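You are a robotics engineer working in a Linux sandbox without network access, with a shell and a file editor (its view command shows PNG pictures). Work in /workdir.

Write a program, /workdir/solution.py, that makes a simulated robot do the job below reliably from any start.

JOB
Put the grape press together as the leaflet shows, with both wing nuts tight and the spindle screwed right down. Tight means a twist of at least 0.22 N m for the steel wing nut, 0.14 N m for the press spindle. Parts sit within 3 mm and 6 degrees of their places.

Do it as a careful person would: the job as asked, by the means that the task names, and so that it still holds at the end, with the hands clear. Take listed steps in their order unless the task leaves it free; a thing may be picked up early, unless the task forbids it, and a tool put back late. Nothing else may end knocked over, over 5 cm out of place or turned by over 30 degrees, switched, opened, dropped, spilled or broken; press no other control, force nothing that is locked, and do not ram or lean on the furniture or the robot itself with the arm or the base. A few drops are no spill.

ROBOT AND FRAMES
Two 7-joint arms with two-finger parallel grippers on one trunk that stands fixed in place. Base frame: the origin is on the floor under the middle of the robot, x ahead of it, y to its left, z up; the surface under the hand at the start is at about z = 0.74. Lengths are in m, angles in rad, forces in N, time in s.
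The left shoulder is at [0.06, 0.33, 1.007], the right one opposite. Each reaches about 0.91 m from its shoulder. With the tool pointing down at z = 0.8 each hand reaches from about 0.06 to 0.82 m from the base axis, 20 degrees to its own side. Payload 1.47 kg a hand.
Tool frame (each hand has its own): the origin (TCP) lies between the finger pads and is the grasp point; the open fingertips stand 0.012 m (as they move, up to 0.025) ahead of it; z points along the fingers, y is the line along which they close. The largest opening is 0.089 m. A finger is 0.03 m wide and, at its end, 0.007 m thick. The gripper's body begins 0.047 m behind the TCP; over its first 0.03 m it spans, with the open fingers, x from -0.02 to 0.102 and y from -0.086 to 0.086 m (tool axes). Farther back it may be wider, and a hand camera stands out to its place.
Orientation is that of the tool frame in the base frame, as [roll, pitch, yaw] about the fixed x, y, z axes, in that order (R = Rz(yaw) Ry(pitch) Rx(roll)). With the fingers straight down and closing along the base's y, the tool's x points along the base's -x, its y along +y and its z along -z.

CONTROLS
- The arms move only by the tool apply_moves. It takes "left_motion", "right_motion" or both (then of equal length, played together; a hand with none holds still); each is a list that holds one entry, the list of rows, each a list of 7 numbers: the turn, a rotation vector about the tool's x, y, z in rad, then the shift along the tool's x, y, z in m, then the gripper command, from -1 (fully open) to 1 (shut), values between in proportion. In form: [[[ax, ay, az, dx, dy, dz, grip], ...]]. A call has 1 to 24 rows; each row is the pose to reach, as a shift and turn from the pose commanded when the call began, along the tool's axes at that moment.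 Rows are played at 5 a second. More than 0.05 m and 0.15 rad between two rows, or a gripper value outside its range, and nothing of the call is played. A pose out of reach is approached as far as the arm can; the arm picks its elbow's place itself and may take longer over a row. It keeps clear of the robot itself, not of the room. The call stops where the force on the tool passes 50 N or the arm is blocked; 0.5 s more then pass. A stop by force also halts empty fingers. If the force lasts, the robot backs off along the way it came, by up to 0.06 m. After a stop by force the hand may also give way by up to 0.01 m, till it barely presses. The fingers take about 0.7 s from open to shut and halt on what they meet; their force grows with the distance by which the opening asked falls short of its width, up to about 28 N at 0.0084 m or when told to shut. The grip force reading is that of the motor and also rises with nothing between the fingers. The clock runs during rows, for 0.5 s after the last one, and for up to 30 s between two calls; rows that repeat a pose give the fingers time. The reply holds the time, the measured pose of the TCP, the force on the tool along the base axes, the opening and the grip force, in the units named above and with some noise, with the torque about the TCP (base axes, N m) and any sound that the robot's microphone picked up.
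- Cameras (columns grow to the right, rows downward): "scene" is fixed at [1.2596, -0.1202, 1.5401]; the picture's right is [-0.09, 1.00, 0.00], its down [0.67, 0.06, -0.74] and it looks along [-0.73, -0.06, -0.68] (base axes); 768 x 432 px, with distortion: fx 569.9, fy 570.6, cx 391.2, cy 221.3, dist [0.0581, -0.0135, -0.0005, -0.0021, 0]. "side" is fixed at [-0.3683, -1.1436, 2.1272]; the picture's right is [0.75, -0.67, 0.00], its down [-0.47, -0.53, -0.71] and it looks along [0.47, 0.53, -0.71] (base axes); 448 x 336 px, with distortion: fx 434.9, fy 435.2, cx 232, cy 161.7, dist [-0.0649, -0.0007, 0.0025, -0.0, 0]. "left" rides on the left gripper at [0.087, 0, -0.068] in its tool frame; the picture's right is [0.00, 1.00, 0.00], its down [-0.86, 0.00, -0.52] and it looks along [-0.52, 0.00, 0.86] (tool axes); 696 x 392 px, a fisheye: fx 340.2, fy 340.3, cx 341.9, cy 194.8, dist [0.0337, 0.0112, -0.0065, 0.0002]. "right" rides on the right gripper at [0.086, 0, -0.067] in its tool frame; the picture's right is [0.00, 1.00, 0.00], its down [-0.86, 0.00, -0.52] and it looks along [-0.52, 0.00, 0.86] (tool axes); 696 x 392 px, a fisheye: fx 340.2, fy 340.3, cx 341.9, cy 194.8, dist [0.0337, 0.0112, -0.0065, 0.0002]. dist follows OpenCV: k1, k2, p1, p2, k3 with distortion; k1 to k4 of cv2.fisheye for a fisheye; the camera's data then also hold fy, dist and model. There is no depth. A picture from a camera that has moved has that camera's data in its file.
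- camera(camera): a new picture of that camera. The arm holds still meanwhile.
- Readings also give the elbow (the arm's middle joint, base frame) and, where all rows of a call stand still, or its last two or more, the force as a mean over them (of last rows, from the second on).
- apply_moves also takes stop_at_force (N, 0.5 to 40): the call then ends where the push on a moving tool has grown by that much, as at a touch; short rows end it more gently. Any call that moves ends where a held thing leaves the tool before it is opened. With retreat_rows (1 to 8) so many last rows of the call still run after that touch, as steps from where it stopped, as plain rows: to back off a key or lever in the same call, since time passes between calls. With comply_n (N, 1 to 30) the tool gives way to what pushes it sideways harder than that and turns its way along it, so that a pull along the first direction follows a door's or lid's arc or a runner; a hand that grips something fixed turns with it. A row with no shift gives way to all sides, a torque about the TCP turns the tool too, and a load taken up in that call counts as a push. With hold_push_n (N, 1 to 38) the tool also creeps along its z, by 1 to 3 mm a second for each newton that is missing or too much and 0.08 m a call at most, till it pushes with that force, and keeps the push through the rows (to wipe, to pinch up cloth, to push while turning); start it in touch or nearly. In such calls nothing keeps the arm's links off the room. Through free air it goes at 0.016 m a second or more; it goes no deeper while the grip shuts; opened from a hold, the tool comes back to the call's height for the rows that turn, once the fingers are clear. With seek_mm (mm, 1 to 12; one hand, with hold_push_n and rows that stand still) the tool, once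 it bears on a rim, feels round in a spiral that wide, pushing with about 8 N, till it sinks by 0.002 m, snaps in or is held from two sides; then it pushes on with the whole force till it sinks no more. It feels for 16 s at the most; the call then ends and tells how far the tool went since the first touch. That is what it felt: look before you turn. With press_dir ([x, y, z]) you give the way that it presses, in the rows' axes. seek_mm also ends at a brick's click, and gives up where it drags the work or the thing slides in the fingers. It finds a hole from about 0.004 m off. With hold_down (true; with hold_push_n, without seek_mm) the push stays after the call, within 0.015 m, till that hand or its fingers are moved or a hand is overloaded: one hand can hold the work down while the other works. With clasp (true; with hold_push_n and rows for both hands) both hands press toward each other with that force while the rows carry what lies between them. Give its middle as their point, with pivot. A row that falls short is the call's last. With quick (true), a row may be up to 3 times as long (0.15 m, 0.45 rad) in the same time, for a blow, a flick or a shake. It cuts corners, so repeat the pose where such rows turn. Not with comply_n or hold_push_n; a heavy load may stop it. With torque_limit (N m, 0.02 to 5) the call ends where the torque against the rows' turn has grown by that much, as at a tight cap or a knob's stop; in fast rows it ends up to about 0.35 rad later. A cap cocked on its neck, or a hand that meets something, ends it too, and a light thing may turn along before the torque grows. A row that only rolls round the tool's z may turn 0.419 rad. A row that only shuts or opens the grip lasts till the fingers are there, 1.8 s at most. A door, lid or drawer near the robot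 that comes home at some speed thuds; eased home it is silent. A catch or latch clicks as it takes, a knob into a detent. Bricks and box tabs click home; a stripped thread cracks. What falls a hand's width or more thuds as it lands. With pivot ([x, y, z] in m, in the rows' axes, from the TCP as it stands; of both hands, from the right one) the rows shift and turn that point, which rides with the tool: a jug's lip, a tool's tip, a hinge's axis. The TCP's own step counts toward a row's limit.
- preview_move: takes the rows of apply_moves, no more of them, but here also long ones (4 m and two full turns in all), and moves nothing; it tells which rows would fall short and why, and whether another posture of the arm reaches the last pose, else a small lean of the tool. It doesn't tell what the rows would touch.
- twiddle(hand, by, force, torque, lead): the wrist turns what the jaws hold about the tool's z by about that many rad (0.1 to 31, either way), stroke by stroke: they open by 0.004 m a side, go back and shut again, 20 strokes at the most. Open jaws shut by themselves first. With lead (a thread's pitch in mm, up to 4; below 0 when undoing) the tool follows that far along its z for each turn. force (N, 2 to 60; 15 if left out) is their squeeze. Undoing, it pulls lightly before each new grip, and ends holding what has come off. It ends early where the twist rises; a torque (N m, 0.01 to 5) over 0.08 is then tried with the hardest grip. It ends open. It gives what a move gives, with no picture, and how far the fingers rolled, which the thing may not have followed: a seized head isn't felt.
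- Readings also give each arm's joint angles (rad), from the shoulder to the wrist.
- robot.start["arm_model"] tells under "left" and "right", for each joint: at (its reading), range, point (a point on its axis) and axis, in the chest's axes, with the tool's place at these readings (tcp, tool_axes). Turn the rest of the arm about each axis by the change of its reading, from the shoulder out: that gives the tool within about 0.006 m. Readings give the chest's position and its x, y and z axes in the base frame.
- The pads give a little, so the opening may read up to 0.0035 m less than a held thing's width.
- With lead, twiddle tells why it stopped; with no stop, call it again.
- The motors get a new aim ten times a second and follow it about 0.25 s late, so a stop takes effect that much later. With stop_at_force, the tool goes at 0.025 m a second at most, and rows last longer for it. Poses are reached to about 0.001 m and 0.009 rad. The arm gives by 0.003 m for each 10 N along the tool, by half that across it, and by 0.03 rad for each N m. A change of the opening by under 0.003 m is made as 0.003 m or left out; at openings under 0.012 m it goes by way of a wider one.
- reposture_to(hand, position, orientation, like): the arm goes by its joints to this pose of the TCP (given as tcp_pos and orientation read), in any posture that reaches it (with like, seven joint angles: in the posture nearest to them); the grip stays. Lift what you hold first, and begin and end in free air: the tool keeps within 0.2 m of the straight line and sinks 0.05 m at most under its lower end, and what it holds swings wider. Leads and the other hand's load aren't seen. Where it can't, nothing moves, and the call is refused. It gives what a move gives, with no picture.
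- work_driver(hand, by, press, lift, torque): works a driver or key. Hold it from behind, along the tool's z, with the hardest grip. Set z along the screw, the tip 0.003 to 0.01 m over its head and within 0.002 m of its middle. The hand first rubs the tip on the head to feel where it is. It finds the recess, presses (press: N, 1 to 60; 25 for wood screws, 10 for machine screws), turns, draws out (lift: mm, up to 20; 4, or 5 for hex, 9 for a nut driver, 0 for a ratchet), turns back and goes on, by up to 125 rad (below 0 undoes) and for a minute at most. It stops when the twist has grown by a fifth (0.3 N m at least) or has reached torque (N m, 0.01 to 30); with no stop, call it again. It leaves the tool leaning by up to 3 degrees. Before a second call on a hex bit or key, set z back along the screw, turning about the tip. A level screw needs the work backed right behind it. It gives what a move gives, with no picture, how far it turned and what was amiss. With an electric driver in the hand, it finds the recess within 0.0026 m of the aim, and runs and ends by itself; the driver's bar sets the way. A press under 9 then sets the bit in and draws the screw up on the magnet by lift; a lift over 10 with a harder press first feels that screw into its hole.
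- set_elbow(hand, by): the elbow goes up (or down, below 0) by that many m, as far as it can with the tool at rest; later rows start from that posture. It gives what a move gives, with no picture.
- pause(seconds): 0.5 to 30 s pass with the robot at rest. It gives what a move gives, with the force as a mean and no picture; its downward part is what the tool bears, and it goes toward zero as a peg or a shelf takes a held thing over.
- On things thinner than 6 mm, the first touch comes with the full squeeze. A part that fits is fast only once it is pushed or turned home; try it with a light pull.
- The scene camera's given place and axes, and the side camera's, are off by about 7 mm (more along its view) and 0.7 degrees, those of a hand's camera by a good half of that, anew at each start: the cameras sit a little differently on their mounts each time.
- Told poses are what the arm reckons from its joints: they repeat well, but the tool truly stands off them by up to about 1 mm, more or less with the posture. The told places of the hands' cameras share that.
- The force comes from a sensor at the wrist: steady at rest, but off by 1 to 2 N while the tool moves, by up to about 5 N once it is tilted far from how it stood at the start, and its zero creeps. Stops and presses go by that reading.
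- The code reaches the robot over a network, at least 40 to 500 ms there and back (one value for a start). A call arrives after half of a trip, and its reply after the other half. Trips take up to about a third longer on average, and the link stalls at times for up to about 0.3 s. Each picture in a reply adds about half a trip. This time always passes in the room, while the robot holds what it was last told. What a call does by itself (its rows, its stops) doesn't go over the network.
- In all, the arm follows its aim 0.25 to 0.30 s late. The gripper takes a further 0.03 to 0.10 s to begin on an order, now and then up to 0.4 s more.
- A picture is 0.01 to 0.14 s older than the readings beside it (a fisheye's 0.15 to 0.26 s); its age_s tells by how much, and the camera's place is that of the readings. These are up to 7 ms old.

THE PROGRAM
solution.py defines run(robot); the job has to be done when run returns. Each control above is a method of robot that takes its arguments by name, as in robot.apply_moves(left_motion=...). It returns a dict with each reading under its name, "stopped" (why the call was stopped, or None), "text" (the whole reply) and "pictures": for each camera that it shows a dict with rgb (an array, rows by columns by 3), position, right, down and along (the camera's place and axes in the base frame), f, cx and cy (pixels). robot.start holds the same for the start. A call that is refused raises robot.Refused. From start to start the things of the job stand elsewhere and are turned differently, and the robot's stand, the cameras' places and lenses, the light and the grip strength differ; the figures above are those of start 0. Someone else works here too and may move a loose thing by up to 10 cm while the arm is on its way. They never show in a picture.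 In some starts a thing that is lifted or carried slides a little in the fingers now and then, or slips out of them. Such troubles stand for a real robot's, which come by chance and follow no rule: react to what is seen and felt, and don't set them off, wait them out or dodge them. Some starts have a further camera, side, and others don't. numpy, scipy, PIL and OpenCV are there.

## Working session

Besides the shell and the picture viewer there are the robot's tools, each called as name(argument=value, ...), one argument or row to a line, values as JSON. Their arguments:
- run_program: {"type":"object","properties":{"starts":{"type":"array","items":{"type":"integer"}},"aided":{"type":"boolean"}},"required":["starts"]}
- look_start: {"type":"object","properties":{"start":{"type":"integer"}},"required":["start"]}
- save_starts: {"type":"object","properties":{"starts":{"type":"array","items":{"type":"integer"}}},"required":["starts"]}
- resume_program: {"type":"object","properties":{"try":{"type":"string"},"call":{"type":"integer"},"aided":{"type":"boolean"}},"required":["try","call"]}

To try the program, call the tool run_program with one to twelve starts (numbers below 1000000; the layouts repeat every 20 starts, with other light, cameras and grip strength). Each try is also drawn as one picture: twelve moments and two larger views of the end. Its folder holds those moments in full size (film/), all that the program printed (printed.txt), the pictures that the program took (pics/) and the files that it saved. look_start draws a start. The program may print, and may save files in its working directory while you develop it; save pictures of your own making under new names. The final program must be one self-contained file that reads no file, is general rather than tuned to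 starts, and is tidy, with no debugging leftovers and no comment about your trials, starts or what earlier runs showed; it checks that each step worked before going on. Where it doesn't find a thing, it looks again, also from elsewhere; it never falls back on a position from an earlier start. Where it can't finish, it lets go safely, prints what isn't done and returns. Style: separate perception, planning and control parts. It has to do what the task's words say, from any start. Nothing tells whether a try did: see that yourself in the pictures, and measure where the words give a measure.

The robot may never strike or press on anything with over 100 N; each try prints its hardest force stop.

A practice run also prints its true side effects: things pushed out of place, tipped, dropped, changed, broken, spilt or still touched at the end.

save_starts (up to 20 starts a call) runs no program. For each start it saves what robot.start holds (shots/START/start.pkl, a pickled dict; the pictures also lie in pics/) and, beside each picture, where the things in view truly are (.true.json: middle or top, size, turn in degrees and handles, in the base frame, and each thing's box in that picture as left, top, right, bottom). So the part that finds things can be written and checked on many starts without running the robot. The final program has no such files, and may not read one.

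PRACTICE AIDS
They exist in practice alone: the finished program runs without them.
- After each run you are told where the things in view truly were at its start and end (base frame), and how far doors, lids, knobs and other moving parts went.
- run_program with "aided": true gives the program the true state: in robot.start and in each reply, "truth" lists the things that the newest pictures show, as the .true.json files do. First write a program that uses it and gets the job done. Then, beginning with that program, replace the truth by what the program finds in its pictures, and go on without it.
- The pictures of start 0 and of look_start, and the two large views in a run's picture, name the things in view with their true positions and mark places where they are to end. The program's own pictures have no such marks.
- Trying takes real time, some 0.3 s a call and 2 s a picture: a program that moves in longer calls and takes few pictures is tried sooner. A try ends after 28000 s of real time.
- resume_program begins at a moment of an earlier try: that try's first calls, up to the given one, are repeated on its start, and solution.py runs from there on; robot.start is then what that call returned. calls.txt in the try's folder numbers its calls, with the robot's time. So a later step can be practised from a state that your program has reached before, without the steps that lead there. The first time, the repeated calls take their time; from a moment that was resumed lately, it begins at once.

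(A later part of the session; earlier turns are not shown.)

```bash
cd /workdir && cat src/p3a_views.py src/p3b_search.py src/p3c_scene.py
```

```text
# ======================================================================================================================
# Perception: pictures, and the fitting of models to their edges
# ======================================================================================================================

class Mount:
    """How a hand camera truly sits, against its told place: a shift and a turn in the camera's axes."""

    def __init__(self):
        self.error = np.zeros(6)
        self.doubt = np.array([0.005, 0.005, 0.008, 0.008, 0.008, 0.008])


def told_place(picture):
    left, _, right = np.linalg.svd(np.array([picture["right"], picture["down"], picture["along"]], float).T)
    return pose(picture["position"], left @ right)


class View:
    """A hand camera's picture, with the tool's pose and the solids of the hand that stand in its way."""

    def __init__(self, picture, mount, tool, screens):
        self.mount, self.tool, self.screens = mount, tool, screens
        self.rgb = np.asarray(picture["rgb"], np.uint8)
        self.told = told_place(picture)
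        self.focal = np.array([picture["f"], picture["fy"]], float)
        self.middle = np.array([picture["cx"], picture["cy"]], float)
        self.lens = np.r_[1.0, picture["dist"]][::-1]
        self.size = np.array(self.rgb.shape[1::-1])
        self.tone = cv2.GaussianBlur(np.log(self.rgb.astype(np.float32) + 12), (0, 0), 0.6)

    @property
    def frame(self):
        return self.told @ pose(self.mount.error[:3], turned(self.mount.error[3:]))

    @property
    def eye(self):
        return self.frame[:3, 3]

    def project(self, points):
        local = carry(inverse(self.frame), points)
        radius = np.hypot(local[..., 0], local[..., 1]) + 1e-12
        angle = np.minimum(np.arctan2(radius, local[..., 2]), 1.4)
        return local[..., :2] * (angle * np.polyval(self.lens, angle ** 2) / radius)[..., None] * self.focal + self.middle

    def rays(self, pixels):
        flat = (np.asarray(pixels, float) - self.middle) / self.focal
        radius = angle = np.linalg.norm(flat, axis=-1, keepdims=True) + 1e-12
        for _ in range(8):
            angle = radius / np.polyval(self.lens, angle ** 2)
        return np.concatenate([flat * np.sin(angle) / radius, np.cos(angle)], -1) @ self.frame[:3, :3].T

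    def inside(self, pixels, margin=4):
        return (np.all((pixels > margin) & (pixels < self.size - 1 - margin), -1)
                & (np.linalg.norm(pixels - self.middle, axis=-1) < 375))

    @staticmethod
    def read(image, pixels):
        pixels = np.asarray(pixels, np.float32)
        return cv2.remap(image, pixels[..., 0], pixels[..., 1], cv2.INTER_LINEAR, borderMode=cv2.BORDER_REPLICATE)

    def find_edges(self, pixels, normals, reach):
        """Along each normal, the offset in pixels of the likeliest edge within reach, and its contrast."""
        steps = np.arange(-reach - 1.5, reach + 1.6, 0.5)
        tangents = normals[:, ::-1] * (1, -1)
        line = pixels[:, None] + steps[None, :, None] * normals[:, None]
        profile = sum(self.read(self.tone, line + side * tangents[:, None]) for side in (-1.2, 0, 1.2)) / 3
        change = profile[:, 4:] - profile[:, :-4]
        bright = change.mean(-1)
        contrast = np.sqrt(bright ** 2 + 3 * np.sum((change - bright[..., None]) ** 2, -1))
        steps, before, here, after = steps[3:-3], contrast[:, :-2], contrast[:, 1:-1], contrast[:, 2:]
        merit = np.where((here > before) & (here >= after), here / (here + 0.15), 0) * np.exp(-(steps / reach) ** 2)
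        best = np.arange(len(pixels)), merit.argmax(1)
        fraction = (before[best] - after[best]) / np.minimum(before[best] - 2 * here[best] + after[best], -1e-6) / 2
        return steps[best[1]] + 0.5 * np.clip(fraction, -0.5, 0.5), np.where(merit[best] > 0, here[best], 0)


class Body:
    """A model and its pose. doubt tells how far it may shift along, and turn about, its own axes.

    The pose of a body that is in_hand is given in the tool's frame.
    """

    def __init__(self, solids, frame, doubt, in_hand=False, screens=(), step=0.002):
        self.solids, self.frame, self.in_hand, self.screens, self.step = solids, frame, in_hand, screens, step
        self.doubt = np.maximum(np.array(doubt, float), 1e-7)
        self.support, self.count = 0.0, 0

    def outline(self, view):
        """The edge points, in the body's frame, that the view should show, and their directions."""
        frame = self.seen_frame(view)
        screens = placed(list(self.screens) + view.screens, inverse(frame))
        points, along, _ = visible_edges(self.solids, carry(inverse(frame), view.eye), self.step, screens)
        keep = view.inside(view.project(carry(frame, points)))
        return points[keep], along[keep]

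    def seen_frame(self, view):
        return view.tool @ self.frame if self.in_hand else self.frame


def edge_terms(body, view, outline, reach):
    """For a body's outline in a view: the misses in pixels, their weights, and their slopes by body and by mount."""
    frame, camera = body.seen_frame(view), view.frame
    points = carry(frame, outline[0])
    pixels = view.project(points)
    slopes = np.stack([view.project(points + 1e-5 * axis) - pixels for axis in (X, Y, Z)], -1) / 1e-5
    normals = unit(np.einsum("nij,nj->ni", slopes, outline[1] @ frame[:3, :3].T))[:, ::-1] * (1, -1)
    misses, contrast = view.find_edges(pixels, normals, reach)
    weights = np.clip((contrast - 0.02) / 0.1, 0, 1) * np.maximum(1 - (misses / (reach + 0.5)) ** 2, 0) ** 2
    pull = np.einsum("ni,nij->nj", normals, slopes)
    by_body, by_mount = (np.c_[pull @ f[:3, :3], np.cross(points - f[:3, 3], pull) @ f[:3, :3]] for f in (frame, camera))
    return misses, weights, by_body, -by_mount


def fit(sightings, reaches=(4, 3, 2, 1.5, 1), mounts=()):
    """Moves the bodies, and the mounts that are given, till the models' edges lie on those in the pictures.

    sightings is a list of (body, view). Afterwards each body's support is the share of its outline that was found.
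    """
    bodies = list(dict.fromkeys(body for body, _ in sightings))
    slots = {entry: 6 * index + np.arange(6) for index, entry in enumerate([*bodies, *mounts])}
    stiffness = np.concatenate([entry.doubt for entry in slots]) ** -2.0
    moved = np.concatenate([np.zeros(6 * len(bodies))] + [mount.error for mount in mounts])
    outlines = []
    for stage, reach in enumerate(reaches):
        if stage % 2 == 0:
            outlines = [(body, view, body.outline(view)) for body, view in sightings]
            outlines = [entry for entry in outlines if len(entry[2][0])]
        for _ in range(3):
            matrix, vector = np.diag(stiffness), -stiffness * moved
            for body in bodies:
                body.support, body.count = 0.0, 0
            for body, view, outline in outlines:
                misses, weights, slopes, by_mount = edge_terms(body, view, outline, reach)
                body.support += float(np.sum(weights > 0.15))
                body.count += len(weights)
                where = slots[body]
                if view.mount in slots:
                    slopes, where = np.c_[slopes, by_mount], np.r_[where, slots[view.mount]]
                matrix[np.ix_(where, where)] += slopes.T @ (slopes * weights[:, None])
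                vector[where] += slopes.T @ (weights * misses)
            step = np.linalg.solve(matrix, vector)
            moved += step
            for body in bodies:
                body.frame = body.frame @ pose(step[slots[body]][:3], turned(step[slots[body]][3:]))
            for mount in mounts:
                mount.error = moved[slots[mount]]
    for body in bodies:
        body.support /= max(body.count, 1)


# ======================================================================================================================
# Perception: searching the pictures for a thing
# ======================================================================================================================

BINS = 8                    # edges are sorted by their direction
UNKNOWN = 0.3               # what a point counts for that a picture cannot tell about


def disc(radius):
    return cv2.getStructuringElement(cv2.MORPH_ELLIPSE, (2 * radius + 1,) * 2)


def direction_bins(view, points, along):
    pixels = view.project(np.stack([points, points + 1e-4 * along]))
    way = pixels[1] - pixels[0]
    return pixels[0], np.round(np.arctan2(way[:, 1], way[:, 0]) * BINS / math.pi).astype(int) % BINS


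def thin_edges(tone):
    """For each pixel, the strength of the edge that runs through it, and that edge's direction."""
    bright = tone.mean(-1, keepdims=True)
    layers = np.concatenate([bright, 1.7 * (tone - bright)], -1)
    dx, dy = (cv2.Sobel(layers, cv2.CV_32F, *order, scale=0.25) for order in ((1, 0), (0, 1)))
    xx, yy, xy = (np.sum(a * b, -1) for a, b in ((dx, dx), (dy, dy), (dx, dy)))
    contrast, across = np.sqrt((xx + yy + np.hypot(xx - yy, 2 * xy)) / 2), np.arctan2(2 * xy, xx - yy) / 2
    grid = np.moveaxis(np.indices(contrast.shape)[::-1], 0, -1)
    step = np.stack([np.cos(across), np.sin(across)], -1)
    ridge = (contrast >= View.read(contrast, grid + step)) & (contrast >= View.read(contrast, grid - step))
    noise = 2 * np.percentile(contrast, 30)
    return ridge * np.clip((contrast - noise) / (contrast + 0.06), 0, 1), across + math.pi / 2


class Clues:
    """What a view shows beyond the known things: edges by direction, hues, and how far it sees freely."""

    def __init__(self, view, things=()):
        self.view, self.spreads = view, {}
        self.depth = np.full(view.size[::-1], 9.0, np.float32)
        self.cover(np.concatenate([solid.skin(0.003) for solid in view.screens]), 0.003)
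        self.depth[~view.inside(np.moveaxis(np.indices(self.depth.shape)[::-1], 0, -1))] = 0
        strength, direction = thin_edges(view.tone)
        self.edges = np.array([100 * strength * np.maximum(np.cos(2 * (direction - index * math.pi / BINS)), 0)
                               for index in range(BINS)], np.uint8)
        red, green, blue = np.moveaxis(cv2.GaussianBlur(view.tone, (0, 0), 1), -1, 0)
        ruddy = np.clip((red - 1.5 * green + 0.5 * blue - 0.2) / 0.2, 0, 1)
        tinted = np.clip((red - blue - 0.3) / 0.25, 0, 1)
        self.hues = (100 * np.array([1 - tinted, tinted * (1 - ruddy), tinted * ruddy])).astype(np.uint8)
        self.explain(things)

    def explain(self, things):
        """Takes note of what the things hide, and of the edges that are theirs."""
        view = self.view
        things = [thing for thing in things if view.inside(view.project(carry(thing.frame, few(thing.kind.skin, 40)))).any()]
        for thing in things:
            self.cover(carry(thing.frame, thing.kind.skin), thing.kind.step)
        explained = np.zeros_like(self.edges)
        for thing in things:
            points, along, _ = visible_edges(placed(thing.kind.solids, thing.frame), view.eye, 0.002)
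            pixels, bins = direction_bins(view, points, along)
            seen = self.sees(points, pixels, 0.012)
            explained[(bins[seen], *pixels[seen].round().astype(int).T[::-1])] = 1
        for index in range(BINS) if things else ():
            known = cv2.dilate(explained[[index - 1, index, (index + 1) % BINS]].max(0), disc(2)) > 0
            self.edges[index][known] = np.minimum(self.edges[index][known], int(100 * UNKNOWN))
            self.spreads = {}

    def cover(self, points, step):
        """Enters a surface, given by points so far apart, into the depth map."""
        pixels, depth = self.view.project(points), np.linalg.norm(points - self.view.eye, axis=1)
        inside = self.view.inside(pixels, 0)
        if inside.any():
            layer = np.full_like(self.depth, 9.0)
            np.minimum.at(layer, tuple(pixels[inside].round().astype(int).T[::-1]), depth[inside])
            radius = math.ceil(0.6 * step * self.view.focal[0] / np.median(depth[inside]))
            self.depth = np.minimum(self.depth, cv2.erode(layer, np.ones((2 * radius + 1,) * 2, np.uint8)))

    def indices(self, pixels):
        pixels = np.clip(pixels.round().astype(np.int32), 0, self.view.size - 1)
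        return pixels[..., 1] * self.view.size[0] + pixels[..., 0]

    def sees(self, points, pixels, slack=0.006):
        return np.linalg.norm(points - self.view.eye, axis=-1) < self.depth.ravel()[self.indices(pixels)] + slack

    def layers(self, radius):
        """For each pixel, in percent: the edges spread by so many pixels, the hues, and that it is seen."""
        if radius not in self.spreads:
            edges = [cv2.blur(cv2.dilate(layer, disc(radius)), (radius // 2 * 2 + 1,) * 2) for layer in self.edges]
            self.spreads[radius] = np.stack([*edges, *self.hues, np.full_like(edges[0], 100)], -1).reshape(-1, BINS + 4)
        return self.spreads[radius]

    def sample(self, points, radius):
        pixels = self.view.project(points)
        values = self.layers(radius)[self.indices(pixels)]
        values[~self.sees(points, pixels)] = [100 * UNKNOWN] * (BINS + 3) + [0]
        return values

    def rate(self, kind, frame):
        """How much of the thing shows, and how well the edges and the hues there bear the pose out."""
        points, along, _ = visible_edges(placed(kind.solids, frame), self.view.eye, 0.5 * kind.step)
        pixels, bins = direction_bins(self.view, points, along)
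        seen = self.sees(points, pixels)
        if seen.sum() <= 0.3 * len(seen):
            return 0.0, 0.0, 0.0
        distance = np.linalg.norm(points.mean(0) - self.view.eye)
        edges = self.layers(2 if distance < 0.2 else 1)[self.indices(pixels[seen]), bins[seen]]
        core = carry(frame, kind.core)
        pixels = self.view.project(core)
        hues = self.hues[kind.hue].ravel()[self.indices(pixels[self.sees(core, pixels)])]
        return seen.mean() / distance ** 2, edges.mean() / 100, hues.sum() / max(100 * len(hues), 1)

    def worth(self, points):
        """How well the view shows these points."""
        return float(np.mean(self.sees(points, self.view.project(points)) / np.linalg.norm(points - self.view.eye, axis=1) ** 2))


def best_clues(clues, points, count):
    ranked = sorted(((entry.worth(points), index) for index, entry in enumerate(clues)), reverse=True)[:count]
    return [clues[index] for worth, index in ranked if worth > 0.25 * ranked[0][0]]


def resting(kind, rotation):
    """The pose, so turned, in which the thing's middle is over the origin and its lowest point on the table."""
    middle = rotation @ kind.middle
    return pose((-middle[0], -middle[1], TABLE - (kind.skin @ rotation[2]).min()), rotation)


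def match(kind, clues, centre, half, cell, rotations, rises=(0.0, 0.0)):
    """For each rotation, the best pose within half of centre and between the rises over the table, with its score."""
    frames = [shift(*centre[:2], rises[0]) @ resting(kind, rotation) for rotation in rotations]
    span = np.concatenate([carry(frame, kind.bounds[CORNERS, np.arange(3)]) for frame in frames])
    steps = np.array([round(half / cell)] * 2 + [0])
    window = 2 * steps + 1 + (0, 0, round((rises[1] - rises[0]) / cell))
    low = span.min(0) - cell
    shape = np.ceil((span.max(0) - low) / cell).astype(int) + 1 + window
    grid = (low + cell * (np.moveaxis(np.indices(shape[::-1])[::-1], 0, -1) - steps)).astype(np.float32)
    volumes = []
    for entry in clues:
        radius = max(1, round(0.75 * cell * entry.view.focal[0] / np.linalg.norm(span.mean(0) - entry.view.eye)))
        volume = np.ascontiguousarray(np.moveaxis(entry.sample(grid, radius), -1, 0))
        volumes.append(np.lib.stride_tricks.sliding_window_view(volume, tuple(window[::-1]), (1, 2, 3)))

    def mean(volume, channels, points):
        cells = np.round((points - low) / cell).astype(int)
        return volume[(channels, *cells.T[::-1])].sum(0, np.uint16) / np.float32(100 * len(points))

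    found = []
    for frame in frames:
        score, seen, back, core = 0, 0, inverse(frame), carry(frame, kind.core)
        for entry, volume in zip(clues, volumes):
            points, along = kind.sketch(carry(back, entry.view.eye))
            points = carry(frame, points)
            score = score + 0.7 * mean(volume, direction_bins(entry.view, points, along @ frame[:3, :3].T)[1], points)
            score = score + 0.3 * mean(volume, BINS + kind.hue, core) - UNKNOWN
            seen = seen + mean(volume, BINS + 3, core[::3])
        score = UNKNOWN + score / (seen + 0.6)
        best = np.unravel_index(score.argmax(), score.shape)
        found.append((float(score[best]), pose(cell * (best[::-1] - steps)) @ frame))
    return found


# ======================================================================================================================
# Perception: what is where
# ======================================================================================================================

class Thing:
    """A thing of some kind, and its pose. A fitted one is in the press."""

    def __init__(self, kind, frame):
        self.kind, self.frame = kind, frame
        self.fitted, self.seen_close = False, False

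    @property
    def middle(self):
        return carry(self.frame, self.kind.middle)


class Scene:
    """The things on the table, as far as they are known."""

    def __init__(self, things=()):
        self.things = list(things)
        self.ground = np.zeros((0, 2), np.float32)

    def without(self, *things):
        return Scene(thing for thing in self.things if thing not in things)

    def of(self, kind):
        return [thing for thing in self.things if thing.kind is kind]

    def loose(self, kind):
        return [thing for thing in self.of(kind) if not thing.fitted]

    @property
    def base(self):
        return self.of(BASE)[0]

    def riders(self, carrier):
        """What goes along when a thing is moved: the base's fitted parts, or the staves in a rack's slots."""
        if carrier.kind is RACK:
            slots = np.array([carry(carrier.frame @ slot, STAVE.middle) for slot in SLOTS])
            return [stave for stave in self.loose(STAVE) if np.linalg.norm(slots - stave.middle, axis=1).min() < 0.008]
        return [thing for thing in self.things if thing.fitted and carrier.kind is BASE]

    def move(self, carrier, frame):
        for rider in self.riders(carrier):
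            rider.frame = frame @ inverse(carrier.frame) @ rider.frame
        carrier.frame = frame

    def note_ground(self):
        """The table reaches at least as far as the things that stand on it."""
        points = np.concatenate([carry(thing.frame, thing.kind.skin[::20]) for thing in self.things])
        self.ground = cv2.convexHull(points[points[:, 2] < TABLE + 0.02, :2].astype(np.float32))

    def on_ground(self, point, margin):
        return cv2.pointPolygonTest(self.ground, (float(point[0]), float(point[1])), True) > margin

    def clashes(self, kind, frame, without=None):
        """Whether a thing in this pose would stand inside a known one."""
        for thing in self.things:
            if thing is not without and np.linalg.norm(thing.middle - carry(frame, kind.middle)) < thing.kind.radius + kind.radius:
                offset = inverse(frame) @ thing.frame
                for outer, inner, offset in ((kind, thing.kind, offset), (thing.kind, kind, inverse(offset))):
                    points = carry(offset, few(inner.skin, 300))
                    if any(solid.distance(points).min() < -0.0055 for solid in outer.solids):
                        return True
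        return False

    def screens(self, hidden, eyes):
        """The solids of the other things that may hide a thing from one of the eyes."""
        solids = []
        for thing in self.things:
            for eye in eyes if thing is not hidden else ():
                sight = hidden.middle - eye
                share = np.clip((thing.middle - eye) @ sight / (sight @ sight), 0, 1)
                if np.linalg.norm(thing.middle - eye - share * sight) < thing.kind.radius + hidden.kind.radius:
                    solids += placed(thing.kind.solids, thing.frame)
                    break
        return solids

    def refine(self, things, views, doubt, reaches=(4, 3, 2, 1.5, 1), mounts=()):
        """For each thing: its pose as the views show it, and the share of its outline that they bear out.

        doubt tells how far it may be off, along and about level and upright axes.
        """
        levels = [pose(thing.middle) for thing in things]
        bodies = [Body(placed(thing.kind.solids, inverse(level) @ thing.frame), level, doubt, screens=self.screens(thing, [view.eye for view in views]))
                  for thing, level in zip(things, levels)]
        fit(list(itertools.product(bodies, views)), reaches, mounts)
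        return [(body.frame @ inverse(level) @ thing.frame, body.support) for thing, level, body in zip(things, levels, bodies)]
```

```bash
cd /workdir && cat src/p3d_finder.py src/p4a_kinematics.py
```

```text
RESTING = (0.005, 0.005, 0, 0, 0, 0.1)          # how a pose may be off: shifts and turns about level and upright axes
TUMBLED = (0.005, 0.005, 0.005, 0.15, 0.15, 0.15)
SURE, LIKELY, FAINT = 0.5, 0.34, 0.25           # ratings of a pose
WORKPLACE = np.array([(0.24, -0.74), (0.9, 0.6)])


def ranked(rated):
    return sorted(rated, key=lambda entry: -entry[0])


def best(rated):
    """The first in rank of some (rating, pose)."""
    return max(rated, key=lambda entry: entry[0], default=(0.0, np.eye(4)))


def around(point, reach):
    return point[:2] + np.array([[-reach], [reach]])


def level_grid(area, step, height):
    """Points that part an area, given by two corners, into squares no wider than step; and half a square's width."""
    counts = np.ceil((area[1] - area[0]) / step - 1e-6).astype(int)
    widths = (area[1] - area[0]) / counts
    return np.array([(*(area[0] + widths * (np.array(index) + 0.5)), height) for index in np.ndindex(*counts)]), widths.max() / 2


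class Finder:
    """Searches some views for things that are not yet in the scene."""

    def __init__(self, scene, views):
        self.scene = scene
        self.clues = [Clues(view, scene.things) for view in views]

    def enter(self, things):
        self.scene.things += things
        for entry in self.clues:
            entry.explain(things)

    def propose(self, kind, area, cell, rotations, count, rises=(0.0, 0.0)):
        """The likeliest poses in an area, at different places."""
        found, kept = [], []
        centres, half = level_grid(area, 42 * cell, TABLE)
        for centre in centres:
            clues = best_clues(self.clues, level_grid(around(centre, half), half / 2, TABLE + 0.02 + np.mean(rises))[0], 6)
            found += match(kind, clues, centre, half, cell, rotations, rises) if clues else []
        for _, frame in ranked(found)[:300]:
            if len(kept) < count and all(np.abs(carry(frame, kind.bounds) - carry(other, kind.bounds)).max() > 5 * cell for other in kept):
                kept += [] if self.scene.clashes(kind, frame) else [frame]
        return kept

    def rate(self, kind, frame):
        """How well the views bear a pose out: about 0.5 or more for a true one that they show."""
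        rates = np.array([entry.rate(kind, frame) for entry in best_clues(self.clues, carry(frame, kind.core), 6)] + [(0, 0, 0)])
        if not rates[:, 0].any():
            return 0.0
        edges, hue = np.average(rates[:, 1:], 0, rates[:, 0])
        return float(edges * min(1.0, 0.4 + hue))

    def settle(self, kind, frame, clues, doubt):
        frame = self.scene.refine([Thing(kind, frame)], [entry.view for entry in clues], doubt, (4, 3, 2, 1.5))[0][0]
        return 0.0 if self.scene.clashes(kind, frame) else self.rate(kind, frame), frame

    def polish(self, kind, frame, cell, doubt):
        """The best pose close to a rough one, and its rating."""
        clues, middle = best_clues(self.clues, carry(frame, kind.core), 6), carry(frame, kind.middle)
        if not clues:
            return 0.0, frame
        if kind.symmetry > 4 and abs(frame[2, 2]) > 0.99:
            doubt = (*doubt[:5], 0)
        step, rise = min(cell / kind.radius, 0.15), middle[2] - carry(resting(kind, frame[:3, :3]), kind.middle)[2]
        turns = itertools.product(*[(-step, 0, step) if spread else (0,) for spread in doubt[3:]])
        rises = (max(rise - 2 * cell, 0), rise + 2 * cell) if doubt[2] else (rise, rise)
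        frame = best(match(kind, clues, middle, 4 * cell, cell / 2, [turned(np.array(by)) @ frame[:3, :3] for by in turns], rises))[1]
        return self.settle(kind, frame, clues, doubt)

    def at_rest(self, kind, area, count=4, rotations=None):
        """Rated poses on the table, the best first."""
        cell = min(0.0025 + 0.02 * kind.radius, 0.006)
        frames = self.propose(kind, area, cell, rotations or kind.resting_turns(min(1.6 * cell / kind.radius, 0.3)), count)
        return ranked(self.polish(kind, frame, cell, RESTING) for frame in frames)

    def tumbled(self, kind, area, height, count=4):
        """Rated poses of any sort, up to a height over the table, the best first."""
        cell = 0.003 + 0.03 * kind.radius
        frames = self.propose(kind, area, cell, kind.all_turns(2.5 * cell), count, (0, height))
        return ranked(self.polish(kind, frame, cell, TUMBLED) for frame in frames)

    def on_axis(self, kind, frame, low, high, any_turn):
        """The rated pose of an upright thing that stands between low and high over frame, perhaps turned about its axis."""
        clues, height = best_clues(self.clues, carry(frame, kind.core), 6), frame[2, 3] - TABLE
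        if not clues:
            return 0.0, frame
        rotations = kind.resting_turns(0.08, [UPRIGHT]) if any_turn else [turned(Z * yaw_of(frame))]
        frame = best(match(kind, clues, frame[:3, 3], 0, 0.0012, rotations, (height + low, height + high)))[1]
        return self.settle(kind, frame, clues, (0.0005, 0.0005, 0.002, 0.005, 0.005, 0.05))

    def anywhere(self, kind, area, enough=SURE):
        """The best rated pose in an area: at rest on the table, or else leaning on something close to such a pose."""
        rated = self.at_rest(kind, area)
        if kind.grips and (kind.shanks or best(rated)[0] < enough):
            rated += [entry for _, frame in rated[:2] for entry in self.tumbled(kind, around(carry(frame, kind.middle), 0.035), 0.03, 3)]
        return best(rated)


# ======================================================================================================================
# Perception: the whole table, the cameras' mounts, and things that have moved
# ======================================================================================================================

INVENTORY = (FULL_RACK, FULL_RACK, HOOP, PLATE, YOKE, STAND, LEAFLET, COLLAR, COLLAR, SPINDLE, NUT, NUT)


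def align_mounts(clues, frame):
    """Sets the mounts so that all views agree on the base. Gives its pose."""
    marks, seen = few(BASE.skin, 12), []
    for entry in clues:
        points = carry(frame, BASE.core)
        if entry.sees(points, entry.view.project(points)).mean() > 0.7:
            turns = [turned(Z * yaw) @ frame[:3, :3] for yaw in (-0.04, 0, 0.04)]
            own = best(match(BASE, [entry], carry(frame, BASE.middle), 0.02, 0.002, turns, (-0.016, 0.016)))[1]
            seen.append((entry.view, entry.view.project(carry(own, marks))))
    mounts = list(dict.fromkeys(view.mount for view, _ in seen))

    def adopt(values):
        for mount, error in zip(mounts, values[3:].reshape(-1, 6)):
            mount.error = error * mount.doubt
        return shift(*values[:2] / 100) @ frame @ turn(Z, values[2] / 10)

    def misses(values):
        points = carry(adopt(values), marks)
        return np.concatenate([(view.project(points) - pixels).ravel() / 3 for view, pixels in seen] + [values[3:]])

    return adopt(least_squares(misses, np.zeros(3 + 6 * len(mounts)), loss="soft_l1").x) if seen else frame


def calibrate(scene, views):
    """Fits the mounts and the large parts to the views, all at once."""
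    things = [thing for thing in scene.things if thing.kind in (BASE, HOOP, PLATE, YOKE)]
    mounts = list(dict.fromkeys(view.mount for view in views))
    for thing, (frame, _) in zip(things, scene.refine(things, views, RESTING, (4, 3, 2, 1.5, 1, 1), mounts)):
        thing.frame = frame


def find_base(scene, views):
    """Finds the base in views whose mounts are not yet known, and the mounts by it. Tells whether it did."""
    finder = Finder(scene, views)
    for frame in finder.propose(BASE, WORKPLACE, 0.006, BASE.resting_turns(0.08), 3):
        frame = align_mounts(finder.clues, frame)
        spout = level_grid(around(-0.108 * X, 0.008), 0.004, 0.03)[0]
        frame = max((frame, frame @ turn(Z, math.pi)),
                    key=lambda side: sum(entry.sample(carry(side, spout), 1)[:, BINS + RED].mean() for entry in finder.clues))
        trial = Scene([Thing(BASE, frame)])
        calibrate(trial, views)
        if finder.rate(BASE, trial.base.frame) > LIKELY:
            scene.things += trial.things
            return True
    return False


def take_stock(scene, views, kinds):
    """Adds things of these kinds to the scene. Gives the kinds that the views do not show."""
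    finder, missing = Finder(scene, views), []
    for kind in kinds:
        if kind is LEAFLET:
            behind = scene.base.frame[:2, 3] + np.array([(0.2, -0.3), (0.45, 0.3)])
            rating, frame = best(finder.at_rest(kind, behind, 6, [turned(Z * yaw) for yaw in np.arange(-0.7, 0.7, 0.035)]))
        else:
            rating, frame = finder.anywhere(kind, WORKPLACE, LIKELY)
        note("  stock", kind.name, "%.2f" % rating, frame[:3, 3], "%.2f" % yaw_of(frame), frame[2, :3])
        if rating < (0.6 if kind is LEAFLET else 1) * LIKELY:
            missing.append(kind)
        elif kind is FULL_RACK:
            finder.enter([Thing(RACK, frame)] + [Thing(STAVE, frame @ slot) for slot in SLOTS])
        else:
            finder.enter([Thing(kind, frame)])
    scene.note_ground()
    return missing


def follow_carriers(scene, views, point, carriers):
    """Finds those of the carriers that are near a point anew, each as one piece with what it carries."""
    for carrier in carriers:
        if np.linalg.norm((carrier.middle - point)[:2]) < carrier.kind.radius + 0.02:
            parts = [carrier, *scene.riders(carrier)]
            whole = Kind("whole", [solid for part in parts for solid in placed(part.kind.solids, inverse(carrier.frame) @ part.frame)],
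                         carrier.kind.hue)
            finder = Finder(scene.without(*parts), views)
            rating, frame = finder.polish(whole, carrier.frame, 0.003, RESTING)
            if rating < LIKELY:
                turns = [turned(Z * yaw) @ carrier.frame[:3, :3] for yaw in np.arange(-0.8, 0.81, 0.05)]
                rating, frame = best([(rating, frame)] + finder.at_rest(whole, around(carrier.middle, 0.11), 3, turns))
            note("  carrier", carrier.kind.name, "%.2f" % rating, 1000 * (frame - carrier.frame)[:3, 3])
            if rating > FAINT:
                scene.move(carrier, frame)


def find_closely(scene, view, thing):
    """The rated pose of a thing that should be about where it was. A stave in a rack is placed by the whole rack."""
    if any(thing in scene.riders(rack) for rack in scene.of(RACK)):
        follow_carriers(scene, [view], thing.middle, scene.of(RACK))
        return Finder(scene.without(thing), [view]).rate(thing.kind, thing.frame), thing.frame
    return Finder(scene.without(thing), [view]).polish(thing.kind, thing.frame, 0.002, RESTING)


def find_near(scene, views, thing):
    """The best rated pose of a thing that was last at its pose in the scene, and may have been moved or dropped."""
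    kind, finder = thing.kind, Finder(scene.without(thing), views)
    height = float(carry(thing.frame, kind.skin)[:, 2].min()) - TABLE
    rated = finder.at_rest(kind, around(thing.middle, 0.125))
    if best(rated)[0] < SURE or kind.shanks:
        rated += [finder.polish(kind, thing.frame, 0.003, TUMBLED)]
        rated += finder.tumbled(kind, around(thing.middle, 0.09), min(max(height, 0.04), 0.16), 6)
    return best(rated)


def find_in_hand(view, kind, held):
    """A held thing's pose in the tool's frame. It may have slid or swung between the pads since it was at held."""
    down, pads = unit(-view.tool[2, :3] * (1, 0, 1)), shift(z=0.018)
    rated = []
    for slide, swing in itertools.product((0, 0.003, 0.006), (0, -0.05, 0.05, -0.12, 0.12, -0.2, 0.2)):
        start = pose(down * slide) @ pads @ turn(Y, swing)
        body = Body(placed(kind.solids, inverse(pads) @ held), start, (0.0003, 0.00002, 0.0005, 0.001, 0.008, 0.01), in_hand=True, step=0.001)
        fit([(body, view)], (5, 3, 2, 1.5))
        rated.append((body.support - 0.05 * bool(slide or swing), body.frame @ inverse(pads) @ held))
        if rated[0][0] > 0.9:
            break
    return best(rated)


# ======================================================================================================================
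# Planning: what the arms reach
# ======================================================================================================================

def facing(position, heading, lean=0.0):
    """A tool pose with the fingers down and the camera looking along heading; lean swings the fingers that way."""
    return pose(position, turned(Z * heading) @ turned(-Y * lean) @ np.diag([-1.0, 1.0, -1.0]))


def heading_of(tool):
    return math.atan2(-tool[0, 1], tool[1, 1])


class Kinematics:
    """An arm's joints, from the model that the robot gives."""

    def __init__(self, model, chest):
        self.at = np.array(model["at"], float)
        self.range = np.array(model["range"], float)
        self.points = carry(chest, model["point"])
        self.axes = unit(np.array(model["axis"], float) @ chest[:3, :3].T)
        self.tool = chest @ pose(model["tcp"], np.array(model["tool_axes"], float).T)
        self.shoulder = self.points[0]
        self.sense = float(np.sign(self.axes[0, 2]))
        self.length = float(np.sum(np.linalg.norm(np.diff(self.points[[1, 3, 5]], axis=0), axis=1)))
        wrist = carry(inverse(self.tool), self.points[5])
        self.hand_length, self.wrist_offset = -wrist[2], math.hypot(wrist[0], wrist[1])

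    def slack(self, tool):
        """How far the arm is from being stretched out at this pose."""
        shoulder = carry(inverse(tool), self.shoulder)
        return self.length - math.hypot(math.hypot(shoulder[0], shoulder[1]) - self.wrist_offset, shoulder[2] + self.hand_length)

    def forward(self, joints):
        """The tool's pose, and each joint's point and axis."""
        frame, points, axes = np.eye(4), np.zeros((7, 3)), np.zeros((7, 3))
        for index, rotation in enumerate(Rotation.from_rotvec(self.axes * (joints - self.at)[:, None]).as_matrix()):
            point = self.points[index]
            points[index], axes[index] = carry(frame, point), frame[:3, :3] @ self.axes[index]
            frame = frame @ pose(point - rotation @ point, rotation)
        return frame @ self.tool, points, axes

    def solve(self, tool):
        """Joint angles that reach the pose with the elbow up, or None."""
        out = tool[:3, 3] - 0.25 * tool[:3, 2] - self.shoulder
        joints = np.array([self.sense * math.atan2(out[1], out[0]), 0.1, 0, 1.7, 0, 1.4, 0])
        start = self.forward(joints)[0]
        joints[6] = self.sense * wrap(heading_of(start) - heading_of(tool))
        free = [0, 1, 3, 4, 5, 6]
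        for _ in range(25):
            frame, points, axes = self.forward(joints)
            miss = np.r_[tool[:3, 3] - frame[:3, 3], 0.3 * rotation_vector(tool[:3, :3] @ frame[:3, :3].T)]
            if np.linalg.norm(miss) < 3e-4:
                joints[6] = wrap(joints[6])
                return joints
            slopes = np.c_[np.cross(axes, frame[:3, 3] - points), 0.3 * axes][free].T
            step = slopes.T @ np.linalg.solve(slopes @ slopes.T + 1e-4 * np.eye(6), miss)
            joints[free] += step * min(1.0, 0.6 / np.abs(step).max())
        return None

    def drawn_in(self, tool, bend=0.0):
        """The pose, drawn toward the shoulder as far as the arm needs."""
        way = turned(Z * bend) @ unit((self.shoulder - tool[:3, 3]) * (1, 1, 0))
        for _ in range(12):
            lack = 0.008 - self.slack(tool)
            if lack < 0.001:
                break
            tool = pose(way * lack) @ tool
        return tool

    def bearing(self, point):
        return math.atan2(point[1] - self.shoulder[1], point[0] - self.shoulder[0])

    def swing(self, start, goal):
        """Poses from start to goal, in half rows, turning whichever way round the wrist allows."""
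        states = []
        for frame in (start, goal):
            tilt = unit(np.cross(-Z, frame[:3, 2])) * math.acos(np.clip(-frame[2, 2], -1, 1))
            bearing = self.bearing(frame[:3, 3] - self.hand_length * frame[:3, 2])
            heading = bearing + math.pi + wrap(heading_of(turned(-tilt) @ frame[:3, :3]) - bearing - math.pi)
            states.append(np.r_[frame[:3, 3], tilt, heading])
        change = states[1] - states[0]
        rows = max(1, math.ceil(max(np.linalg.norm(change[:3]) / 0.04, np.linalg.norm(change[3:]) / 0.135)))
        return [pose(state[:3], turned(state[3:6])) @ facing((0, 0, 0), state[6]) for state in np.linspace(*states, 2 * rows + 1)]
```

```bash
cd /workdir && cat src/p4b_planner.py src/p5a_arm.py
```

```text
# ======================================================================================================================
# Planning: grips, places to put things down, and ways that keep clear
# ======================================================================================================================

HOVER = 0.05                # how far the hand stands over a grip before it goes down
REGRIP_COST = 4.0


def lowest(frame, boxes):
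    """The height over the table of the lowest corner of boxes that are given in a frame."""
    return float(carry(frame, boxes[:, CORNERS, np.arange(3)])[..., 2].min()) - TABLE


def arched(heights):
    """The lowest profile over the heights that has no dip."""
    heights = np.array(heights)
    for start, end in itertools.combinations(range(len(heights)), 2):
        heights[start:end] = np.maximum(heights[start:end], heights[start] + (heights[end] - heights[start]) * np.arange(end - start) / (end - start))
    return heights


class Obstacles:
    """The surfaces of things, as points."""

    def __init__(self, things):
        points = np.concatenate([carry(thing.frame, thing.kind.skin) for thing in things] + [np.zeros((1, 3))])
        self.points = points[np.argsort(points[:, 2])]

    def above(self, height):
        return self.points[np.searchsorted(self.points[:, 2], height):]

    def room(self, frame, boxes, enough):
        """The least distance, up to enough, from boxes that are given in a frame."""
        points = carry(inverse(frame), self.above(TABLE + lowest(frame, boxes) - enough))
        points = points[np.all((points > boxes[:, 0].min(0) - enough) & (points < boxes[:, 1].max(0) + enough), 1)]
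        for low, high in boxes:
            outside = np.maximum(low - points, points - high)
            outside = outside[outside.max(1) < enough]
            if len(outside):
                enough = min(enough, float(np.min(np.linalg.norm(np.maximum(outside, 0), axis=1) + np.minimum(outside.max(1), 0))))
        return enough

    def lift(self, frame, boxes, margin):
        """How far boxes that are given in a frame have to be raised to pass over everything with a margin."""
        floor = lowest(frame, boxes)
        lift, points = max(margin - floor, 0.0), self.above(TABLE + floor - margin)
        corners = carry(frame, boxes[:, CORNERS, np.arange(3)]).reshape(-1, 3)[:, :2]
        points = points[np.all((points[:, :2] > corners.min(0) - 1.5 * margin) & (points[:, :2] < corners.max(0) + 1.5 * margin), 1)]
        points, up = carry(inverse(frame), points), np.where(np.abs(frame[2, :3]) < 1e-6, 1e-6, frame[2, :3])
        for low, high in boxes if len(points) else ():
            first, second = (points - low + margin) / up, (points - high - margin) / up
            leave = np.maximum(first, second).min(1)
            lift = leave[leave > np.minimum(first, second).max(1)].max(initial=lift)
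        return float(lift)

    def forearm_room(self, joint_points):
        balls = np.linspace(joint_points[5], joint_points[3], 5)
        points = self.above(balls[:, 2].min() - 0.1)
        return float(np.linalg.norm(points[:, None] - balls, axis=2).min(initial=1.0)) - 0.065


class Move:
    """An arm takes a thing by a grip and puts it at goal. turn tells which of the thing's like sides the grip is on."""

    def __init__(self, thing, arm, grip, turn, goal, final, cost):
        self.thing, self.arm, self.grip, self.turn, self.goal, self.final, self.cost = thing, arm, grip, turn, goal, final, cost


class Shove:
    """An arm slides a thing along the table by some way, with shut fingers that go from start to end."""

    def __init__(self, thing, arm, start, end, way, cost):
        self.thing, self.arm, self.start, self.end, self.way, self.cost = thing, arm, start, end, way, cost


class Planner:
    """Chooses arms, grips and ways. failures are the tool's poses at which something went wrong."""

    def __init__(self, arms, scene):
        self.arms, self.scene = arms, scene
        self.failures = []

    def slack(self, point):
        """For each arm, how easily it reaches a point from above."""
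        return [arm.kinematics.slack(facing(point, 0)) for arm in self.arms]

    def hardest(self, seats):
        """The seat that is farthest out: it is filled while there is most room around it."""
        return min(seats, key=lambda seat: max(self.slack((self.scene.base.frame @ seat.place)[:3, 3])))

    def tipping(self, tool, pivot):
        """The arm that best reaches a pose, and the least outward tilt about a pivot that it needs for that."""
        arm = self.arms[int(np.argmax(self.slack(tool[:3, 3])))]
        across = np.cross(turned(Z * arm.kinematics.bearing(pivot)) @ X, Z)
        tilts = [pose(pivot, turned(across * angle)) @ pose(-pivot) for angle in np.arange(0, 0.121, 0.01)]
        return arm, next((tilt for tilt in tilts if arm.kinematics.slack(shift(z=0.03) @ tilt @ tool) > 0.008), tilts[-1])

    def goal(self, seat):
        """The pose in which a thing is let go over its seat."""
        frame = self.scene.base.frame @ shift(z=seat.drop) @ seat.place
        return self.tipping(frame @ seat.thread.grip.tool, frame[:3, 3])[1] @ frame if seat.thread else frame

    def winding(self, frame, grip):
        """The arm and the tool's pose for screwing on a thing, with the wrist wound back; None where it is out of reach."""
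        tool = frame @ grip.tool
        arm, tilt = self.tipping(tool, carry(tool, Z * fingertip(grip.width)))
        joints = arm.kinematics.solve(tilt @ tool)
        return arm, None if joints is None else tilt @ tool @ turn(Z, wrap(joints[6] + 0.65, math.pi) - 0.65 - joints[6])

    def obstacles(self, without=None):
        return Obstacles([thing for thing in self.scene.things if thing is not without])

    @staticmethod
    def posture_cost(kinematics, tool, obstacles):
        """How awkward the pose is for the arm: infinite where it is out of reach."""
        joints = kinematics.solve(tool)
        if joints is None or abs(joints[6]) > 2.55 or abs(joints[4]) > 2.0 or joints[5] < 0.2 or joints[3] > 2.85:
            return math.inf
        if obstacles.forearm_room(kinematics.forward(joints)[1]) < 0.01:
            return math.inf
        return 0.08 * joints[6] ** 2 + 2 * max(abs(joints[6]) - 2.0, 0) + 0.3 * joints[4] ** 2 + 2 * max(0.5 - joints[5], 0)

    def cost(self, arm, tool, grip, obstacles):
        """What it costs to have the hand at a grip: infinite where it cannot come down there."""
        slack = min(arm.kinematics.slack(shift(z=rise) @ tool) for rise in (0, 0.03))
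        if slack < 0.004 or tool[2, 2] > -0.5:
            return math.inf
        boxes = hand_boxes(grip.opening, fingertip(grip.width))
        if lowest(tool, boxes) < 0.0005 or lowest(tool, boxes[8:]) < 0.008:
            return math.inf
        fingers = obstacles.room(tool, boxes[[0, 1, 4, 5]], 0.008)
        if fingers < 0.0005:
            return math.inf
        hand = obstacles.room(tool, boxes[[2, 3, 6, 7, *range(8, len(boxes))]], 0.02)
        if hand < 0.002:
            return math.inf
        failures = sum(np.abs(tool - other)[:3, 3].max() < 0.006 and np.abs(tool - other).max() < 0.15 for other in self.failures)
        return (self.posture_cost(arm.kinematics, tool, obstacles) + 2 * max(1 - slack / 0.03, 0) ** 2 + 2 * failures ** 2
                + 2 * (1 - fingers / 0.008) ** 2 + 2 * (1 - hand / 0.02) ** 2)

    def options(self, kind, frame, obstacles, holds, setting_down=False):
        """For each (arm, grip) that can be at a thing in this pose: the least cost, and the thing's turn for it."""
        found = {}
        for arm, grip in holds:
            cant = grip.cant if setting_down and frame[2, 2] > 0.9 else np.eye(4)
            cost, index = min((self.cost(arm, frame @ like @ cant @ grip.tool, grip, obstacles), index)
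                              for index, like in enumerate(kind.turns))
            if cost < math.inf:
                found[arm, grip] = cost, kind.turns[index]
        return found

    def free_spots(self, kind, obstacles, count=8):
        """Places on the table with room around them, apart from one another."""
        grid = np.array([point[:2] for point in level_grid(WORKPLACE, 0.02, TABLE)[0] if self.scene.on_ground(point, 0.015)])
        room = cKDTree(obstacles.points[:, :2]).query(grid)[0] - kind.radius
        far = np.min([np.linalg.norm(grid - arm.kinematics.shoulder[:2], axis=1) for arm in self.arms], 0)
        merit = np.where(room > 0.015, np.minimum(room, 0.07) - 0.15 * np.abs(far - 0.5), -np.inf)
        spots = []
        while len(spots) < count and merit.max() > -np.inf:
            spots.append(grid[merit.argmax()])
            merit[np.linalg.norm(grid - spots[-1], axis=1) < 0.09] = -np.inf
        return spots

    def rests(self, kind, obstacles):
        """Poses in which a thing may be put down between two grips."""
        frames = []
        for (x, y), rest in itertools.product(self.free_spots(kind, obstacles), kind.rests):
            span = 2 * math.pi / (len(kind.turns) if rest[2, 2] > 0.9 else 1)
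            middle = carry(rest, kind.middle)
            frames += [shift(x, y, TABLE) @ turn(Z, yaw) @ shift(-middle[0], -middle[1]) @ rest
                       for yaw in np.arange(0, span - 1e-6, math.pi / 4)]
        return frames

    def next_move(self, things, goal, final_grips):
        """The first move on the best way for one of the things to its goal, by way of the table where it has to be."""
        kind = things[0].kind
        holds = list(itertools.product(self.arms, kind.grips + kind.shank_grips(things[0].frame)))
        obstacles = self.obstacles(things[0] if len(things) == 1 else None)
        onward = {hold: (cost, goal @ like, True) for hold, (cost, like)
                  in self.options(kind, goal, obstacles, [hold for hold in holds if hold[1] in final_grips]).items()}
        takes = [(thing, self.options(kind, thing.frame, self.obstacles(thing), holds)) for thing in things]

        def best():
            moves = [Move(thing, *hold, like, *onward[hold][1:], cost + hold[1].cost + onward[hold][0])
                     for thing, options in takes for hold, (cost, like) in options.items() if hold in onward]
            return min(moves, key=lambda move: move.cost, default=None)

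        if onward and (best() is None or best().cost > 2 * REGRIP_COST):
            stations, newest = self.rests(kind, obstacles), list(onward)
            for last in (False, True):
                wanted = [hold for hold in holds if not last or any(hold in options for _, options in takes)]
                newest = self.lead_back(kind, stations, obstacles, onward, newest, wanted)
        return best()

    def parking_spot(self, arm, kind, grip):
        """A pose on the table in which an arm can put down what it holds by this grip, or None."""
        obstacles = self.obstacles()
        spots = [(cost, frame @ like) for frame in self.rests(kind, obstacles)
                 for cost, like in self.options(kind, frame, obstacles, [(arm, grip)], True).values()]
        return min(spots, key=lambda spot: spot[0], default=(0, None))[1]

    def lead_back(self, kind, stations, obstacles, onward, holds, wanted):
        """Adds to onward the wanted holds that can put the thing down where one of the given holds can take it up."""
        ways = []
        for frame in stations:
            costs = [cost + hold[1].cost + onward[hold][0] for hold, (cost, _) in self.options(kind, frame, obstacles, holds).items()]
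            if costs:
                ways.append((REGRIP_COST + min(costs), frame))
        added = set()
        for rest, frame in sorted(ways, key=lambda way: way[0]):
            hopeful = [hold for hold in wanted if rest + 0.5 < onward.get(hold, (math.inf,))[0]]
            for hold, (cost, like) in self.options(kind, frame, obstacles, hopeful, True).items():
                if cost + rest < onward.get(hold, (math.inf,))[0]:
                    onward[hold] = cost + rest, frame @ like, False
                    added.add(hold)
        return [hold for hold in wanted if hold in added]

    def shove(self, things):
        """The best way to slide one of the things to where it can be gripped, or None."""
        shoves, everything = [], self.obstacles()
        for thing in things:
            kind, others, points = thing.kind, self.obstacles(thing), carry(thing.frame, thing.kind.skin)
            for heading, length in itertools.product(np.arange(16) * math.pi / 8, (0.025, 0.05, 0.08)):
                way, across = turned(Z * heading).T[:2]
                frames = [pose(way * length * share) @ thing.frame for share in (0.33, 0.67, 1)]
                if any(self.scene.clashes(kind, frame, thing) for frame in frames) or not self.scene.on_ground(carry(frames[-1], kind.middle), 0):
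                    continue
                holds = itertools.product(self.arms, kind.grips + kind.shank_grips(frames[-1]))
                onward = [cost + grip.cost for (_, grip), (cost, _) in self.options(kind, frames[-1], others, holds).items()]
                for arm, aside, lean, side in itertools.product(self.arms, (0, -0.3, 0.3), (0, 0.25, 0.5), (1, -1)) if onward else ():
                    lane = thing.middle + across * aside * kind.radius
                    behind = ((points - lane) @ way)[np.abs((points - lane) @ across) < 0.016].min(initial=0) - 0.018 - 0.02 * lean
                    outward = np.cross(turned(Z * arm.kinematics.bearing(lane)) @ X, Z)
                    start = pose(lane + way * behind, turned(outward * lean)) @ turn(Z, heading + side * math.pi / 2) @ SHOVING.tool
                    start = shift(z=points[:, 2].min() - TABLE + 0.002 - lowest(start, hand_boxes(0, fingertip(0))[:2])) @ start
                    end = pose(way * (length + 0.011)) @ start
                    cost = self.cost(arm, start, SHOVING, everything) + min(onward) + 6 * abs(aside) + 2 * lean + 10 * length
                    if cost < math.inf:
                        shoves.append(Shove(thing, arm, start, end, way * length, cost + self.cost(arm, end, SHOVING, others)))
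        return min((shove for shove in shoves if shove.cost < math.inf), key=lambda shove: shove.cost, default=None)

    @staticmethod
    def hand_parts(arm, load):
        """The boxes of the hand, as it is and as it will be, and of its load; each set with its frame in the tool's."""
        parts = [(np.eye(4), hand_boxes(opening, fingertip(min(opening, 0.03)))) for opening in {arm.opening, max(arm.opening, arm.asked_opening)}]
        return parts + ([(load.frame, load.kind.bounds[None])] if load else [])

    def viewpoint(self, arm, target, distance, heading, floor, load=None):
        """A pose from which the camera has the target just clear of the fingers, with the hand floor over the table at least."""
        kinematics, obstacles, ahead = arm.kinematics, self.obstacles(), turned(Z * heading) @ X
        upright = facing(ahead * (0.087 - 0.34 * distance) + Z * (0.94 * distance - 0.068), heading)
        across = np.cross(turned(Z * kinematics.bearing(target)) @ X, Z)
        for tilt in np.arange(0, 0.61, 0.05):
            tool = pose(target, turned(across * tilt)) @ upright
            if kinematics.slack(tool) > 0.012:
                break
        for _ in range(4):
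            tool = kinematics.drawn_in(tool)
            tool = shift(z=max(max(floor - lowest(tool @ offset, boxes), obstacles.lift(tool @ offset, boxes, 0.03))
                               for offset, boxes in self.hand_parts(arm, load))) @ tool
        return kinematics.drawn_in(tool)

    def way(self, arm, goal, load=None):
        """Poses that take the hand and its load over whatever stands between it and goal."""
        obstacles, kinematics, parts = self.obstacles(), arm.kinematics, self.hand_parts(arm, load)

        def room(tool):
            return min(obstacles.room(tool @ offset, boxes, 0.012) for offset, boxes in parts)

        track, best = kinematics.swing(arm.aim, goal), None
        wanted = min(room(arm.aim), room(goal)) - 0.002
        for margin, bend in itertools.product((0.022, 0.012, 0.006), (0, 0.7, -0.7)):
            poses = [kinematics.drawn_in(tool, bend) for tool in track]
            for _ in range(5):
                lifts = [max(obstacles.lift(tool @ offset, boxes, margin) for offset, boxes in parts) for tool in poses]
                if max(lifts) < 0.002:
                    break
                heights = arched([tool[2, 3] + lift for tool, lift in zip(poses, lifts)])
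                poses = [kinematics.drawn_in(shift(z=height - tool[2, 3]) @ tool, bend) for tool, height in zip(track, heights)]
            ends = between(arm.aim, poses[0], 0.01) + between(poses[-1], goal, 0.01)
            merit = min(min(map(room, ends)) - wanted, 0.004 - max(lifts), min(map(kinematics.slack, poses)))
            if best is None or merit > best[0]:
                best = merit, [arm.aim, poses[0], *poses[::2], poses[-1], goal]
            if merit >= 0:
                break
        return [tool for start, end in zip(best[1], best[1][1:]) for tool in between(start, end, 0.047, 0.145)]


# ======================================================================================================================
# Control: moving an arm
# ======================================================================================================================

class Trouble(Exception):
    """A step did not go as planned."""


class Arm:
    """One arm with its hand and camera. aim is the commanded pose of the tool, tool the measured one."""

    def __init__(self, robot, side):
        start = robot.start
        self.robot, self.side = robot, side
        self.kinematics = Kinematics(start["arm_model"][side], pose(start["chest position"], np.array(start["chest axes"]).T))
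        self.mount = Mount()
        self.asked_opening = FULL_OPENING
        self.bias, self.pairs = np.zeros(3), []
        self.note(start)
        self.aim = self.tool

    def note(self, reply):
        side = self.side
        self.reading = pose(reply[side + "_tcp_pos"], Rotation.from_euler("xyz", reply[side + "_orientation"]).as_matrix())
        self.tool = pose(self.bias) @ self.reading
        self.joints = np.array(reply[side + "_joint angles"], float)
        self.opening = float(reply[side + "_width"])
        self.force = np.array(reply.get(side + "_mean force", reply[side + "_wrist_force"]), float)
        self.torque = np.array(reply[side + "_ft_torque"], float)
        self.stopped = reply["stopped"]
        self.short = any(key.startswith(side + " hand out of reach") for key in reply)
        self.reply = reply

    def play(self, poses, **options):
        """Runs the tool through the poses. Tells whether it got to the end."""
        poses, grip = list(poses), np.clip(1 - 2 * self.asked_opening / FULL_OPENING, -1, 1)
        while poses:
            rows, back = [], inverse(self.aim)
            for step in (back @ entry for entry in poses[:24]):
                rotation = rotation_vector(step)
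                if rows and np.linalg.norm(rotation) > 2.9:
                    break
                rows.append([float(value) for value in (*rotation, *step[:3, 3], grip)])
            self.note(self.robot.apply_moves(**{self.side + "_motion": [rows]}, **options))
            if self.stopped or self.short:
                self.aim = self.tool
                return False
            self.aim, poses = poses[len(rows) - 1], poses[len(rows):]
        return True

    def set_opening(self, opening):
        self.asked_opening = opening
        self.play([self.aim] * 2)

    def reposture(self, goal):
        """Goes to the pose by the joints, into the posture with the elbow up."""
        joints = self.kinematics.solve(goal)
        self.note(self.robot.reposture_to(hand=self.side, position=[float(value) for value in goal[:3, 3]], like=joints.tolist(),
                                          orientation=Rotation.from_matrix(goal[:3, :3]).as_euler("xyz").tolist()))
        self.aim = self.tool

    def look(self):
        """Takes a picture. The camera's place is the finest reading of the tool's pose, so aim is set by it."""
        picture = self.robot.camera(camera=self.side)["pictures"][self.side]
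        told = told_place(picture)
        self.pairs.append((self.reading, told))
        self.aim = self.tool = told @ inverse(self.camera_on_tool())
        return View(picture, self.mount, self.tool, placed(finger_screens(self.opening), self.tool))

    def camera_on_tool(self):
        """The camera's told place in the tool's frame, set apart from the steady bias of the tool's readings."""
        slopes = np.concatenate([np.c_[tool[:3, :3], np.eye(3)] for tool, _ in self.pairs] + [np.eye(6)[3:] * 0.5])
        offsets = np.concatenate([(camera - tool)[:3, 3] for tool, camera in self.pairs] + [np.zeros(3)])
        place, self.bias = np.linalg.lstsq(slopes, offsets, rcond=None)[0].reshape(2, 3)
        return pose(place, Rotation.from_matrix([tool[:3, :3].T @ camera[:3, :3] for tool, camera in self.pairs]).mean().as_matrix())
```

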